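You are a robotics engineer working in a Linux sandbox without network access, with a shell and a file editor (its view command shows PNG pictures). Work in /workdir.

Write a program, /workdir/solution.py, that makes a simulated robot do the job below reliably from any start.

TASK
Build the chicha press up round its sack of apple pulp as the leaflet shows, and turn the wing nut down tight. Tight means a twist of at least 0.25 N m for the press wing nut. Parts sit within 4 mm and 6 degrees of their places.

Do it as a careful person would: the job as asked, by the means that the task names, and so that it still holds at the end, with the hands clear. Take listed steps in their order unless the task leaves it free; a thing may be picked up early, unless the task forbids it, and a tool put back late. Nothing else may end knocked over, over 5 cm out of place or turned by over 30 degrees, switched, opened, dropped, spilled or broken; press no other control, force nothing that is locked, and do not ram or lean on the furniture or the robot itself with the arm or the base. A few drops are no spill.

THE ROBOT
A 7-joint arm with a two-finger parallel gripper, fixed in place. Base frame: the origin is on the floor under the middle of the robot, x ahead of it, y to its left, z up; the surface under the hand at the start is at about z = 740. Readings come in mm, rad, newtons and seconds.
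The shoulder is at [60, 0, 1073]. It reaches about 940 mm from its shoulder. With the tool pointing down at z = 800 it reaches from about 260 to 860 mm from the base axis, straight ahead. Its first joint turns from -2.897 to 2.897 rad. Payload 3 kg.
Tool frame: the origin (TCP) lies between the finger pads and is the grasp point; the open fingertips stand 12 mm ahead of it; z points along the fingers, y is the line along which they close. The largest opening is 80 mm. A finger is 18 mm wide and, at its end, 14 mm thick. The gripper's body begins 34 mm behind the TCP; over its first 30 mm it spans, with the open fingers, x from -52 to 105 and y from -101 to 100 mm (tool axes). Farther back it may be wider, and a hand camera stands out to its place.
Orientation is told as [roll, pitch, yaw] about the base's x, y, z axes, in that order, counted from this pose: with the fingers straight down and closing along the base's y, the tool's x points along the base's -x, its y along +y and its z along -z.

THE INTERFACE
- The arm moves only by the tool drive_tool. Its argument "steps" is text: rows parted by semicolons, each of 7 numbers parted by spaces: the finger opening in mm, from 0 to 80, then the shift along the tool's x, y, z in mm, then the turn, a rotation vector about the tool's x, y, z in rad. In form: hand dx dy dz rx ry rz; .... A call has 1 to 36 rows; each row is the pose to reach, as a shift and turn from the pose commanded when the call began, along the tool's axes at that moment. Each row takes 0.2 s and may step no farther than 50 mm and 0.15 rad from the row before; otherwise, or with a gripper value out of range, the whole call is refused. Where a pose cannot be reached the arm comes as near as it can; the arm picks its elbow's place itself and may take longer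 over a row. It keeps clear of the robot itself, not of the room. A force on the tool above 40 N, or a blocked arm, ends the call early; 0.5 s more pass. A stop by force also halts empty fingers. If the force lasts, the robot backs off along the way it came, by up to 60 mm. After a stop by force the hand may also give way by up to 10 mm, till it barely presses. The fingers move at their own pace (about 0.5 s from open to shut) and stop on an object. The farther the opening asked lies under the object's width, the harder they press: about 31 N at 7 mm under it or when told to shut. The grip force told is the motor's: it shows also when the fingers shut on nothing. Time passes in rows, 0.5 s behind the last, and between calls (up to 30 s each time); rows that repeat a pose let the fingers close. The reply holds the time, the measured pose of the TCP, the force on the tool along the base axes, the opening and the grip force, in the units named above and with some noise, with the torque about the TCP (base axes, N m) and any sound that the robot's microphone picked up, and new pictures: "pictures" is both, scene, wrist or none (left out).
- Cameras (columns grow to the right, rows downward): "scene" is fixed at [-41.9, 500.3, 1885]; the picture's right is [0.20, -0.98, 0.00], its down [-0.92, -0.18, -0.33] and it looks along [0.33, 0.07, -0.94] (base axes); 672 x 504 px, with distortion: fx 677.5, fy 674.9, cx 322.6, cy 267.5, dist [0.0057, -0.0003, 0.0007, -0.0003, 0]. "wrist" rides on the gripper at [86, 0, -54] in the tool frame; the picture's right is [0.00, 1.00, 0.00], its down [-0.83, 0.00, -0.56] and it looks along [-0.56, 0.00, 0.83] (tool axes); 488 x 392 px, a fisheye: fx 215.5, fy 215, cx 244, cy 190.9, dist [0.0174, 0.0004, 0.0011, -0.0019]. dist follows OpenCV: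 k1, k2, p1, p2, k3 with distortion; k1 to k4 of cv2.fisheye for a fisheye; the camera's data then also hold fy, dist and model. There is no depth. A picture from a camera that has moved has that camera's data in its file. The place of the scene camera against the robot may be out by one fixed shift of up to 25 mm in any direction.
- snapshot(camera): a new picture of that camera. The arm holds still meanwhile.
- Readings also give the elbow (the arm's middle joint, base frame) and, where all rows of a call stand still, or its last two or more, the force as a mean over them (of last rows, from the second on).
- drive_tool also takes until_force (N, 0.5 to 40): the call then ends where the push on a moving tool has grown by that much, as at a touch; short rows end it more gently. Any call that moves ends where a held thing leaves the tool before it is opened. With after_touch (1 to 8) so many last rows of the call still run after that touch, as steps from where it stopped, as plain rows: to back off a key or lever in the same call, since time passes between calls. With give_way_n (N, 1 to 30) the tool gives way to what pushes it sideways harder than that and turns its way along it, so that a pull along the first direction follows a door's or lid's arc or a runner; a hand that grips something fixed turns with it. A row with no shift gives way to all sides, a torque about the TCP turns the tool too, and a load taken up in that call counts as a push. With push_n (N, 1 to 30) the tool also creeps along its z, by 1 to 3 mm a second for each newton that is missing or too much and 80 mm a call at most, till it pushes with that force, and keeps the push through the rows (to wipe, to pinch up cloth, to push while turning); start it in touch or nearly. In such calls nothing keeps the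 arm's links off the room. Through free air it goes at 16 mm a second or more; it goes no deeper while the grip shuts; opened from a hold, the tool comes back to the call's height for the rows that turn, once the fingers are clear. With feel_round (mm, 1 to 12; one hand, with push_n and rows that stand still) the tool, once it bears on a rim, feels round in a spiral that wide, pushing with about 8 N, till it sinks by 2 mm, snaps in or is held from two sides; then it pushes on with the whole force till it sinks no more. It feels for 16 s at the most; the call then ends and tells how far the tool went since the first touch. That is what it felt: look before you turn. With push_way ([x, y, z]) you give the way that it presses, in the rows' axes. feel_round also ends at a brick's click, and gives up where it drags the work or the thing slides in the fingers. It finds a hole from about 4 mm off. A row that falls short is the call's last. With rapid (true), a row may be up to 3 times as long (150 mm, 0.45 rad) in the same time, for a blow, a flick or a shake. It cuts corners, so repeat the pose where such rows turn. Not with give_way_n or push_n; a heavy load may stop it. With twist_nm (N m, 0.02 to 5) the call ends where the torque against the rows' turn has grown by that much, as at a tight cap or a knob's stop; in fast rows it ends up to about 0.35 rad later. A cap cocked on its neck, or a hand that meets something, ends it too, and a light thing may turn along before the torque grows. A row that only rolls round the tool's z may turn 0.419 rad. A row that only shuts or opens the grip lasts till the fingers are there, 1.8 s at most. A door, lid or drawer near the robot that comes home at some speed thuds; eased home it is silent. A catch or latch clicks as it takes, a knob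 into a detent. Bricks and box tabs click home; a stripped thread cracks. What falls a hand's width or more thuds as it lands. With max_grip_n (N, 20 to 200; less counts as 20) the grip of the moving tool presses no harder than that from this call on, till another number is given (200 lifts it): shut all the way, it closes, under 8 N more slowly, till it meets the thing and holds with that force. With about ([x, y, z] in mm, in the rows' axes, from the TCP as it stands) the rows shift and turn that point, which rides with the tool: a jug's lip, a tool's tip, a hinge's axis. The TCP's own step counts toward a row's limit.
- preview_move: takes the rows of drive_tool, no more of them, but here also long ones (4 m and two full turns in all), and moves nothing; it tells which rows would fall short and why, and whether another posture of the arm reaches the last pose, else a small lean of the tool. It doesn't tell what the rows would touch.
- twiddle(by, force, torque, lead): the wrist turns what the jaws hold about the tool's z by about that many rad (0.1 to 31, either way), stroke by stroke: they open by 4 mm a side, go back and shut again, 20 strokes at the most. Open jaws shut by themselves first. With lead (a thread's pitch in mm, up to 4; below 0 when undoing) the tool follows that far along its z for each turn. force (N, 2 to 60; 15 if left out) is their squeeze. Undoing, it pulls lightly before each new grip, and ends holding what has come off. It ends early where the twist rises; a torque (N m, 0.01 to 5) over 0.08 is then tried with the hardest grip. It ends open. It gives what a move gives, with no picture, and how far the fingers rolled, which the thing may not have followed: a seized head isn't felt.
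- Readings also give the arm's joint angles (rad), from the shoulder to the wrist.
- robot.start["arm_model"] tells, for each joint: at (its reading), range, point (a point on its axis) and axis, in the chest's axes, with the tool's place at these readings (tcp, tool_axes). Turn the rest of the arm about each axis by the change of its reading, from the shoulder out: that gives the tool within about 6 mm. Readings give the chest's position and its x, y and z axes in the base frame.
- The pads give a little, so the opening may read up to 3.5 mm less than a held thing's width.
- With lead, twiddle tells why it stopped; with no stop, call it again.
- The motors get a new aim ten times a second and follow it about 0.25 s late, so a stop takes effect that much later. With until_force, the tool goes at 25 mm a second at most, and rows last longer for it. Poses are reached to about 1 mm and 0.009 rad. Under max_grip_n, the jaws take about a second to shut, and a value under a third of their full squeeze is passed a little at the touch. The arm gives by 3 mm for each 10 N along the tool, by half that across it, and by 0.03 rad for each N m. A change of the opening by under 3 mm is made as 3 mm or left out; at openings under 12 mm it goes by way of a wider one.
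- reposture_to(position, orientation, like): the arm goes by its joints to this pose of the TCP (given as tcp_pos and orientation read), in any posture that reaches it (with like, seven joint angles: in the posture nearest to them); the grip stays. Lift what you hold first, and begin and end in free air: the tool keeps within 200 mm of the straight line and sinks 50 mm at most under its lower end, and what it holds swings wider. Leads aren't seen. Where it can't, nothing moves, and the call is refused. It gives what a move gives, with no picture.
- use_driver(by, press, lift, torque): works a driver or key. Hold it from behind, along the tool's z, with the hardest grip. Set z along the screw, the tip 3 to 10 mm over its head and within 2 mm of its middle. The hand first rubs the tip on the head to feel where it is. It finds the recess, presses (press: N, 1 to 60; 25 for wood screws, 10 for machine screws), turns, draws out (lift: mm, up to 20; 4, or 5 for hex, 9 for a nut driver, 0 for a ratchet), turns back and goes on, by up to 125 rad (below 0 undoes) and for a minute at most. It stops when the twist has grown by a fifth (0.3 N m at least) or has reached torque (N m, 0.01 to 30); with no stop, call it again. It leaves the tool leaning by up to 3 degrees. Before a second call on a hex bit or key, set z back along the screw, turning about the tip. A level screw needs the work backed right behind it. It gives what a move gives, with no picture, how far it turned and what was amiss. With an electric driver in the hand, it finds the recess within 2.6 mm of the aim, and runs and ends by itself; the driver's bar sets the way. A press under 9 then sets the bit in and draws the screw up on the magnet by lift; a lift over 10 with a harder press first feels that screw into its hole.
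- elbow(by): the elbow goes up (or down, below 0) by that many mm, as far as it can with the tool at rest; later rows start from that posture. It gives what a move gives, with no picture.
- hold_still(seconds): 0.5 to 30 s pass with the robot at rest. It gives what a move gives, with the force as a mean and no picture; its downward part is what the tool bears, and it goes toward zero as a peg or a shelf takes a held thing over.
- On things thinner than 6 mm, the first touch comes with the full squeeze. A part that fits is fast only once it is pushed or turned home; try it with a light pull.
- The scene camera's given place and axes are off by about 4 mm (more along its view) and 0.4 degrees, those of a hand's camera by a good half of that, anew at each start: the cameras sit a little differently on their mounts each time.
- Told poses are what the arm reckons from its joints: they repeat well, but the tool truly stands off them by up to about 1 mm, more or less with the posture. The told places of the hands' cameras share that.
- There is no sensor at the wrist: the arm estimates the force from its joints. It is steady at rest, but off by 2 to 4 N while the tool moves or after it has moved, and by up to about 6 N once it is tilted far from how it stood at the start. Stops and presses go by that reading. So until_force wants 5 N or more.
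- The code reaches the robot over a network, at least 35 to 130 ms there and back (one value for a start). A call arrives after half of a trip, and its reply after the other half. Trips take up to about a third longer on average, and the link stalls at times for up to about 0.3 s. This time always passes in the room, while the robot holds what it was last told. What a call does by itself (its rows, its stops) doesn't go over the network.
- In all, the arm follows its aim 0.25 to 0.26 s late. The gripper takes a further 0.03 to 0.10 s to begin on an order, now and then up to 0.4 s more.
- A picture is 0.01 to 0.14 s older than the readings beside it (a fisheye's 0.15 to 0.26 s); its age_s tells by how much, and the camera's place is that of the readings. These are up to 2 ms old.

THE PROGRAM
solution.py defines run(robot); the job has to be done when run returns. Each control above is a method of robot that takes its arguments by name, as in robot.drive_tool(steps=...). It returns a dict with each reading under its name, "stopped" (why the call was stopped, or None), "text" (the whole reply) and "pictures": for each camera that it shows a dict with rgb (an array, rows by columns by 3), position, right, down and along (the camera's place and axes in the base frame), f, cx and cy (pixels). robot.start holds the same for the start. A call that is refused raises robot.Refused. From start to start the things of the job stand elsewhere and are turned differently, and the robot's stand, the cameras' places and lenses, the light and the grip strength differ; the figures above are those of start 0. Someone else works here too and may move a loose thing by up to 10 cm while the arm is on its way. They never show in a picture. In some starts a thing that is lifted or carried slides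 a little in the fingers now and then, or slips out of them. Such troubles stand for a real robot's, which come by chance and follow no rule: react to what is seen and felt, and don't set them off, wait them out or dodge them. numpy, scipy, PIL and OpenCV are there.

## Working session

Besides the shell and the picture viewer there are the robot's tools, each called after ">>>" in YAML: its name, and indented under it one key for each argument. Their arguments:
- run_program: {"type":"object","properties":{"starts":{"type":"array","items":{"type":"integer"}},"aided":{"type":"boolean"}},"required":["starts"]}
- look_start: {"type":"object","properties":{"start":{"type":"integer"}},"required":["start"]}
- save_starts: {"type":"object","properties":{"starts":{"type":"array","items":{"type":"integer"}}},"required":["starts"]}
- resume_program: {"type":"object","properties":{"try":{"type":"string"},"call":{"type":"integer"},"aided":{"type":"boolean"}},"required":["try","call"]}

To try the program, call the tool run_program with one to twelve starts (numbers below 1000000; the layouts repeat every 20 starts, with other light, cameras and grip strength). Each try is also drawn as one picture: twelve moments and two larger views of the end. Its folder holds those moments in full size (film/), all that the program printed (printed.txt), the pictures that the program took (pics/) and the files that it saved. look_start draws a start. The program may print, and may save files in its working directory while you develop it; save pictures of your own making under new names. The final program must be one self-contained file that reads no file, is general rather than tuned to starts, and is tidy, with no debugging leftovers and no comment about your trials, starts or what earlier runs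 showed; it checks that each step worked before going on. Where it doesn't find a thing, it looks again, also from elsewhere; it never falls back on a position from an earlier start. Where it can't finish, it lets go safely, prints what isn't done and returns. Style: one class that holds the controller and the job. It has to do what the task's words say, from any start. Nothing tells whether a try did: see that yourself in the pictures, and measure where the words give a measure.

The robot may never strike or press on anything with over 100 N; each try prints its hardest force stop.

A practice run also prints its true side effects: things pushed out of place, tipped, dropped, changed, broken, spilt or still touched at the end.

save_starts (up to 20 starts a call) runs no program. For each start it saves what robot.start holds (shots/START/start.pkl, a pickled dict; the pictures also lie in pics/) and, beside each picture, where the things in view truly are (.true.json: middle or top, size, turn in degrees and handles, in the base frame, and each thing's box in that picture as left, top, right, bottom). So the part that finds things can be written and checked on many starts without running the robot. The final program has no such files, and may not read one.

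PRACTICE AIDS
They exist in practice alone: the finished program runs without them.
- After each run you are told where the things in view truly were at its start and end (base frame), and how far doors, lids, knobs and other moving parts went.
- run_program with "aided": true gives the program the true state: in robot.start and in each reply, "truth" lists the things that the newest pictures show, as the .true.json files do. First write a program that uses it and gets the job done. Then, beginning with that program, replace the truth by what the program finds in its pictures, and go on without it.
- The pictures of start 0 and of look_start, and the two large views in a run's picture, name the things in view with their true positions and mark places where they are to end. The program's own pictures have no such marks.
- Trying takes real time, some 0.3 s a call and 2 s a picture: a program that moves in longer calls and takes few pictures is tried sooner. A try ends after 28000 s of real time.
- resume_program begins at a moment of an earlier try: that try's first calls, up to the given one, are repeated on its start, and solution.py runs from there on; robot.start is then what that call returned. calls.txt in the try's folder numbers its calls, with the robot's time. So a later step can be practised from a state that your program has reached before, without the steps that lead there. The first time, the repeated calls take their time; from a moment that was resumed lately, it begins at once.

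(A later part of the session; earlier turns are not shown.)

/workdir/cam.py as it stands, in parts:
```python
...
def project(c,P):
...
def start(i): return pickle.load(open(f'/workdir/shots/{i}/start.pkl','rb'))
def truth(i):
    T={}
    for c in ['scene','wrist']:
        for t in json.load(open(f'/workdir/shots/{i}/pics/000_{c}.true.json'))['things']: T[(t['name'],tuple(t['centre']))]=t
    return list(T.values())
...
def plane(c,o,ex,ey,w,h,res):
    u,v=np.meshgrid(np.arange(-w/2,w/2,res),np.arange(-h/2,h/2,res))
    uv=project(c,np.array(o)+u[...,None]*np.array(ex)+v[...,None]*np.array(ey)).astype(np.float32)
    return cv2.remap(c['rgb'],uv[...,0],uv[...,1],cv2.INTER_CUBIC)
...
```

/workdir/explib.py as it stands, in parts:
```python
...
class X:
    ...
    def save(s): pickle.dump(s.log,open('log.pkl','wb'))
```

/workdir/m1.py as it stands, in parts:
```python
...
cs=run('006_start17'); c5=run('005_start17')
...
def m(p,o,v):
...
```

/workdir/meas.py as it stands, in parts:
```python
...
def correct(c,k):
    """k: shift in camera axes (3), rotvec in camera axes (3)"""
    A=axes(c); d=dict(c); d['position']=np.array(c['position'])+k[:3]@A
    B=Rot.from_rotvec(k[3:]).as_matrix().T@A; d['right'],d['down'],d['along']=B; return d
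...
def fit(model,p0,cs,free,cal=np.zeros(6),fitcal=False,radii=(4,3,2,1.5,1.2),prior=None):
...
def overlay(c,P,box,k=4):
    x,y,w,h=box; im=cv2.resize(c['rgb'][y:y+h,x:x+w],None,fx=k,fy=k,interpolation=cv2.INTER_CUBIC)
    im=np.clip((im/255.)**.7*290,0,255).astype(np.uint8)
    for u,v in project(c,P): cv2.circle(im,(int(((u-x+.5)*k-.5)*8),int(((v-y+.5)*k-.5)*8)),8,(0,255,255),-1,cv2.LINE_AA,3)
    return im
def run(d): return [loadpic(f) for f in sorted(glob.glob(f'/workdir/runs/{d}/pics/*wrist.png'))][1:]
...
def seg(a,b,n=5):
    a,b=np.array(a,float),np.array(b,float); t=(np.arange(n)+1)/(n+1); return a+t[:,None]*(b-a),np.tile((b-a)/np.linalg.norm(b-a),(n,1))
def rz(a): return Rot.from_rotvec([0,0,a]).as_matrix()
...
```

View /workdir/v/a.png

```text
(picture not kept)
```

```bash
cd /workdir
cat > m2.py <<'E'
from m1 import *
# calibrate on true staves/blocks, then fit the base with a fixed calibration
T=[t for t in truth(17) if t['name'] in('oak stave','press block')]
def boxes(p,o,v):
    E=[];vis=[]
    for t in T:
        h=np.array(t['size'])/2; R=rz(np.radians(t['yaw'])); c=np.array(t['centre']+np.array([0,0,.5])); ol=(o-c)@R
        for ax in range(3):
            i,j=[k for k in range(3) if k!=ax]
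            for si in(-1,1):
                for sj in(-1,1):
                    a=np.zeros(3);a[i]=si*h[i];a[j]=sj*h[j];b=a.copy();a[ax]=-h[ax];b[ax]=h[ax]
                    P,D=seg(a,b,4 if h[ax]>20 else 2); E.append((P@R.T+c,D@R.T)); vis+=[((si*ol[i]>h[i])!=(sj*ol[j]>h[j])) and np.linalg.norm(ol)<380]*len(P)
    return np.vstack([e[0] for e in E]),np.vstack([e[1] for e in E]),np.array(vis)
_,cal=fit(boxes,{},c5[:9]+cs[:4]+cs[21:23]+c5[10:11],[],fitcal=True,radii=(4,3,2,1.5))
p.update(z1=808,z3=810,z4=790,z2=790,zp=970,zs=865,R1=103,A1=75,A2=70,ai=56,ao=70,hw=18)
p,cal=fit(m,p,V+c5[:2],list(p),cal,radii=(2.5,1.5,1.2))
pickle.dump((p,cal),open('base.pkl','wb'))
o=[]
for c,b in [(cs[0],(145,10,200,140)),(cs[3],(145,20,200,140)),(cs[21],(145,80,200,140)),(cs[22],(145,0,200,140))]:
    c=correct(c,cal);P,T,v=m(p,c['position'],True);o.append(overlay(c,P[v],b))
save('a.png',np.vstack([np.hstack(o[:2]),np.hstack(o[2:])]))
E
time python3 m2.py
```

```text
n 1055 med 0.3143553286050358 {} [-1.2   1.93 -6.43] [ 3.4  -2.28 -2.7 ]
n 2682 med 0.32220694896880697 {'x': 579.94, 'y': 220.23, 'a': 3.142, 'R1': 100.64, 'z1': 807.55, 'R2': 99.86, 'z2': 789.22, 'Rs': 51.12, 'zs': 866.22, 'rp': 7.78, 'zp': 969.09, 'A1': 76.51, 'z3': 810.96, 'A2': 71.23, 'ai': 57.15, 'ao': 69.82, 'z4': 789.82, 'hw': 16.88, 'hm': 17.71} [-1.2   1.93 -6.43] [ 3.4  -2.28 -2.7 ]
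real	0m37.469s
user	0m40.475s
sys	0m0.256s
```

View /workdir/v/a.png

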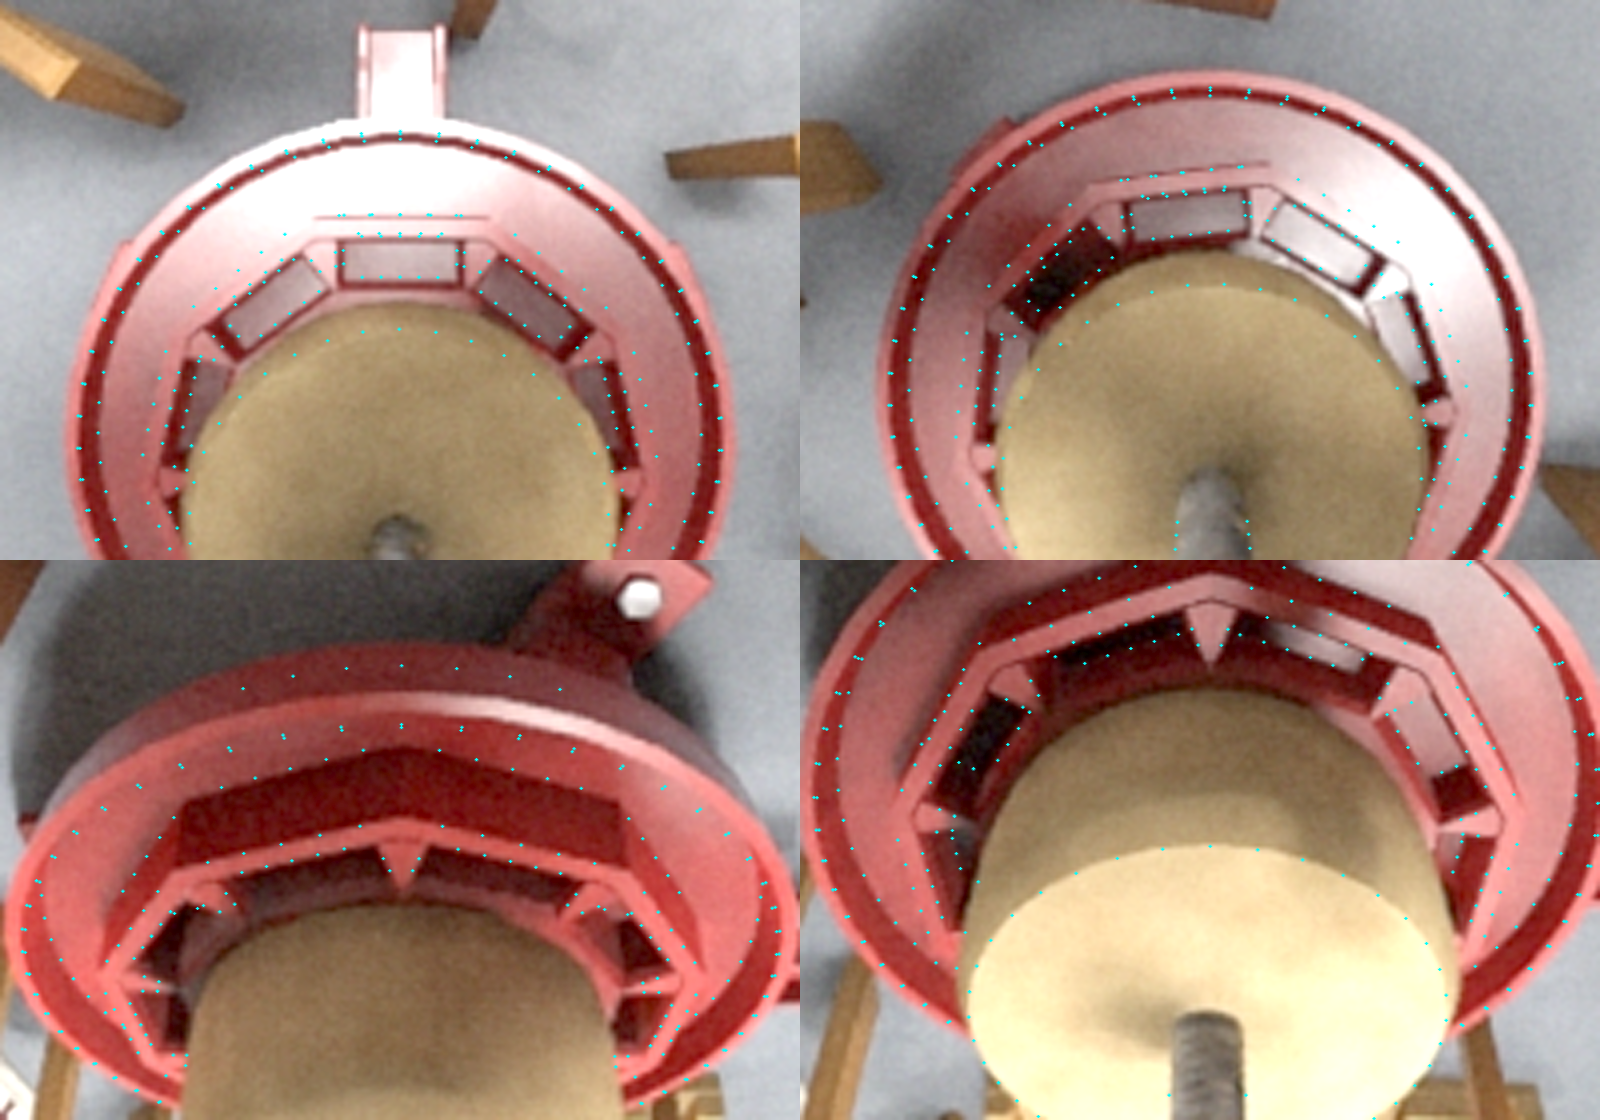

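```bash
cd /workdir; cat > m3.py <<'E'
from meas import *
cs=run('006_start17'); c5=run('005_start17'); _,cal=pickle.load(open('base.pkl','rb'))
def g(c,o,yaw,w,h,res):
    c=correct(c,cal); R=rz(np.radians(yaw))
    im=plane(c,o,R[:,0],-R[:,1],w,h,res); im=np.ascontiguousarray(np.clip((im/255.)**.6*300,0,255).astype(np.uint8))
    for k in range(-200,201,10):
        u=int((k+w/2)/res); v=int((k+h/2)/res)
        L=14 if k%50==0 else 6
        cv2.line(im,(u,0),(u,L),(255,0,0)); cv2.line(im,(0,v),(L,v),(255,0,0))
    return im[:300,:520]
o=[g(cs[13],(381,-256,z),118,130,75,.25) for z in (750,762,771)]
o+=[g(cs[6],(518,-205,z),100,130,75,.25) for z in (754,768)]+[g(cs[20],(377,177,752),0,130,75,.25)]
o+=[g(cs[4],(682,-218,759),0,325,188,.625),g(c5[7],(570,435,765),0,325,188,.625),g(c5[7],(570,540,765),0,325,188,.625)]
o+=[g(cs[0],(470,220,795),0,130,75,.25),g(cs[17],(440,-184,760),122,130,75,.25),g(cs[15],(440,-184,771),122,130,75,.25)]
save('a.png',np.vstack([np.hstack(o[k:k+3]) for k in (0,3,6,9)]))
E
python3 m3.py
```

```text
(no output)
```

View /workdir/v/a.png

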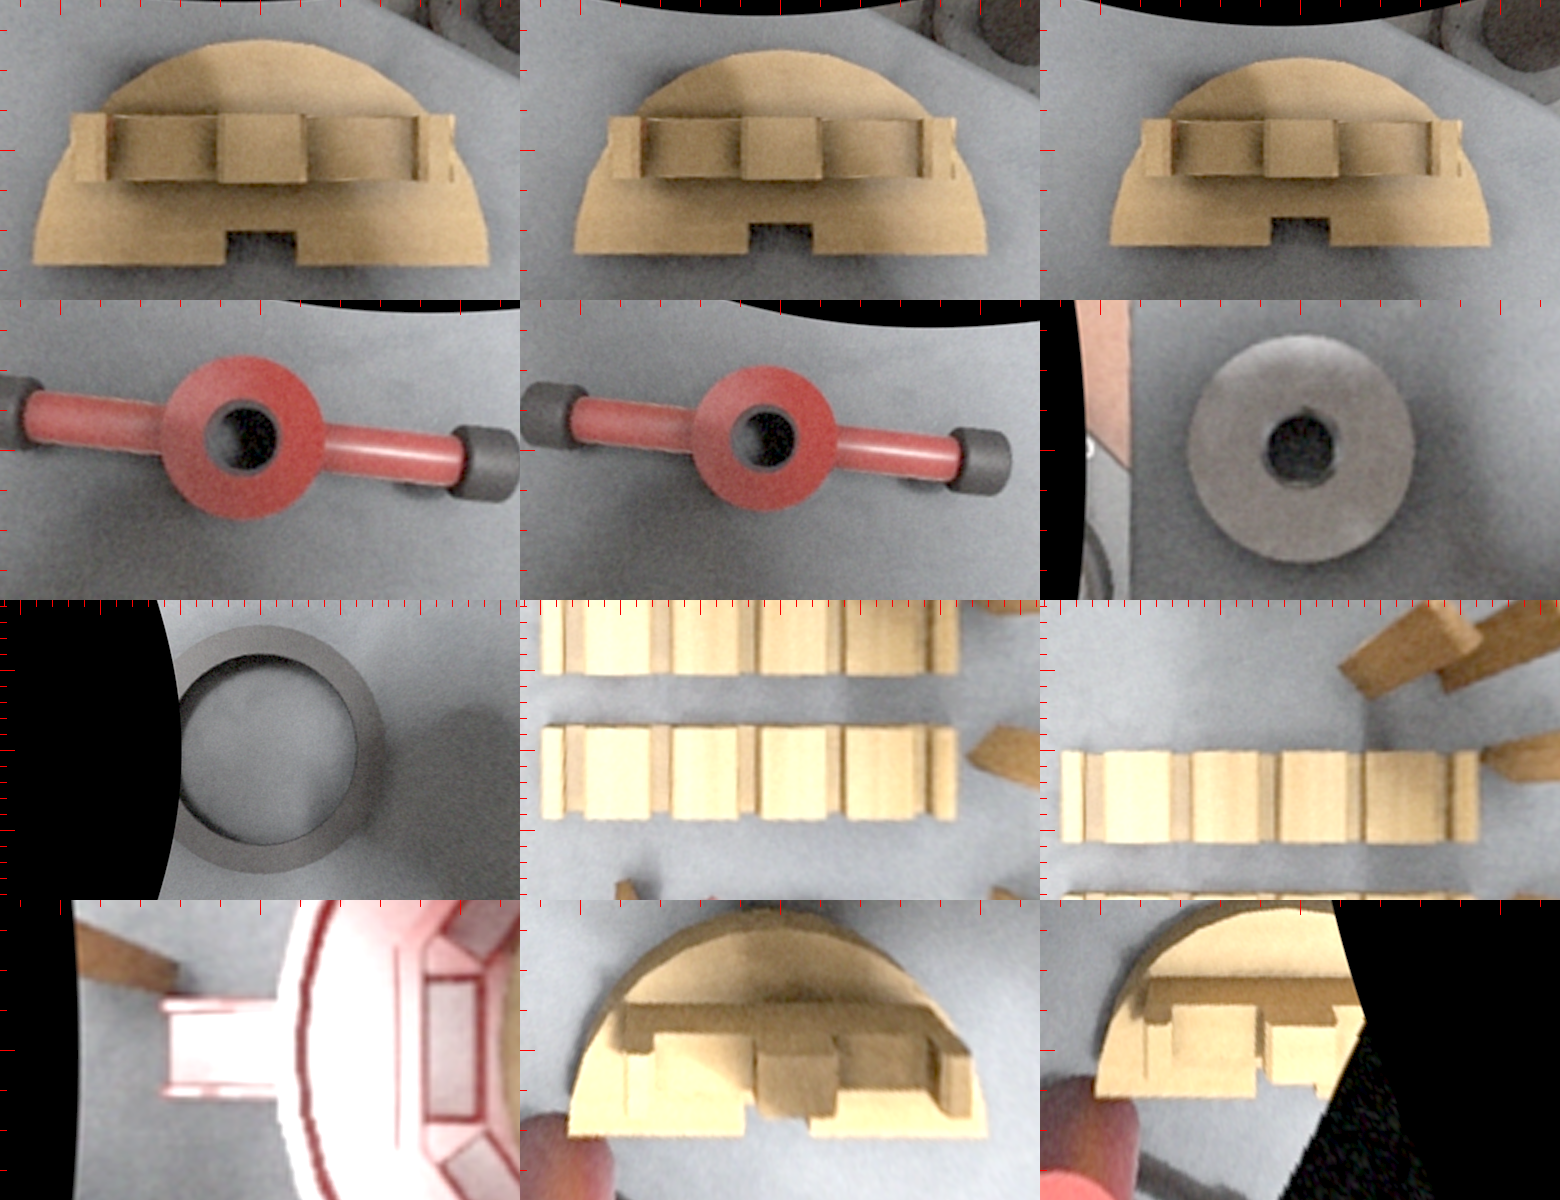

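```bash
cd /workdir; cat > col.py <<'E'
from cam import *
from meas import rz
import collections
D=collections.defaultdict(list); tab=[]
for i in range(40):
    c=start(i)['pictures']['wrist']; im=c['rgb'].astype(np.float32)+4
    f=np.dstack([np.log(im[...,0]/im[...,1]),np.log(im[...,1]/im[...,2]),im.mean(2)])
    T=truth(i)
    def at(P):
        uv=project(c,P); u,v=np.round(uv).astype(int)
        if np.hypot(u-244,v-191)>225 or not 3<v<235 or np.linalg.norm(P-c['position'])>520: return None
        return f[v,u]
    C=np.array([t['centre'] for t in T]); rng=np.random.default_rng(0)
    s=[at(np.r_[C[rng.integers(len(C)),:2]+rng.normal(0,60,2),740]) for _ in range(600)]; s=np.array([a for a in s if a is not None])
    s=s[s[:,0]<np.percentile(s[:,0],55)]; w=np.median(s,0); tab.append(w)
    for t in T:
        if t['tilt']: continue
        R=rz(np.radians(t['yaw'])); h=np.array(t['size'])/2; o=(c['position']-t['centre'])@R
        L={'oak stave':[('top',[0,0,h[2]]),('side',[0,np.sign(o[1])*h[1],35])],'press block':[('top',[0,0,h[2]]),('side',[np.sign(o[0])*h[0],0,0])],'half plate':[('top',[0,0,15]),('top',[25,0,8])],'iron hoop':[('top',[68,0,9]),('top',[-68,0,9])],'thrust washer':[('top',[18,0,6])]}[t['name']]
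        for n,p in L:
            a=at(np.array(t['centre'])+R@p)
            if a is not None: D[t['name']+' '+n].append([a[0]-w[0],a[1]-w[1],a[2]/w[2]])
np.set_printoptions(precision=2,suppress=True,linewidth=170)
print('table',np.percentile(tab,[0,10,50,90,100],axis=0).T)
for k,v in D.items(): print(k,len(v),*np.percentile(v,[3,15,50,85,97],axis=0).T)
ims=[start(i)['pictures']['wrist']['rgb'][:330:1,20:468] for i in (1,2,8,9,11,18,19,22,27,31,33,39)]
save('a.png',np.vstack([np.hstack(ims[k:k+4]) for k in (0,4,8)]))
E
python3 col.py
```

```text
table [[ -0.17  -0.08  -0.04   0.06   0.48]
 [ -0.14  -0.12  -0.05   0.04   0.33]
 [ 68.67  92.95 121.67 149.07 171.  ]]
oak stave top 162 [-0.04  0.2   0.3   0.33  0.36] [0.16 0.3  0.46 0.53 0.56] [0.88 1.1  1.32 1.57 1.93]
oak stave side 165 [0.01 0.21 0.37 0.42 0.45] [0.13 0.3  0.51 0.61 0.65] [0.5  0.62 0.83 1.06 1.27]
half plate top 77 [0.07 0.21 0.24 0.26 0.28] [0.34 0.39 0.43 0.47 0.49] [0.99 1.21 1.42 1.59 1.74]
press block top 28 [0.46 0.49 0.53 0.56 0.58] [0.29 0.32 0.39 0.42 0.44] [0.6  0.76 1.07 1.15 1.23]
press block side 25 [0.16 0.35 0.53 0.61 0.64] [0.07 0.16 0.3  0.43 0.51] [0.28 0.44 0.55 0.74 1.03]
thrust washer top 16 [0.02 0.02 0.05 0.07 0.21] [0.01 0.01 0.04 0.07 0.3 ] [1.14 1.28 1.62 1.76 2.01]
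iron hoop top 8 [0.04 0.04 0.05 0.06 0.08] [-0.    0.02  0.03  0.06  0.07] [0.31 0.33 0.52 0.57 0.6 ]
```

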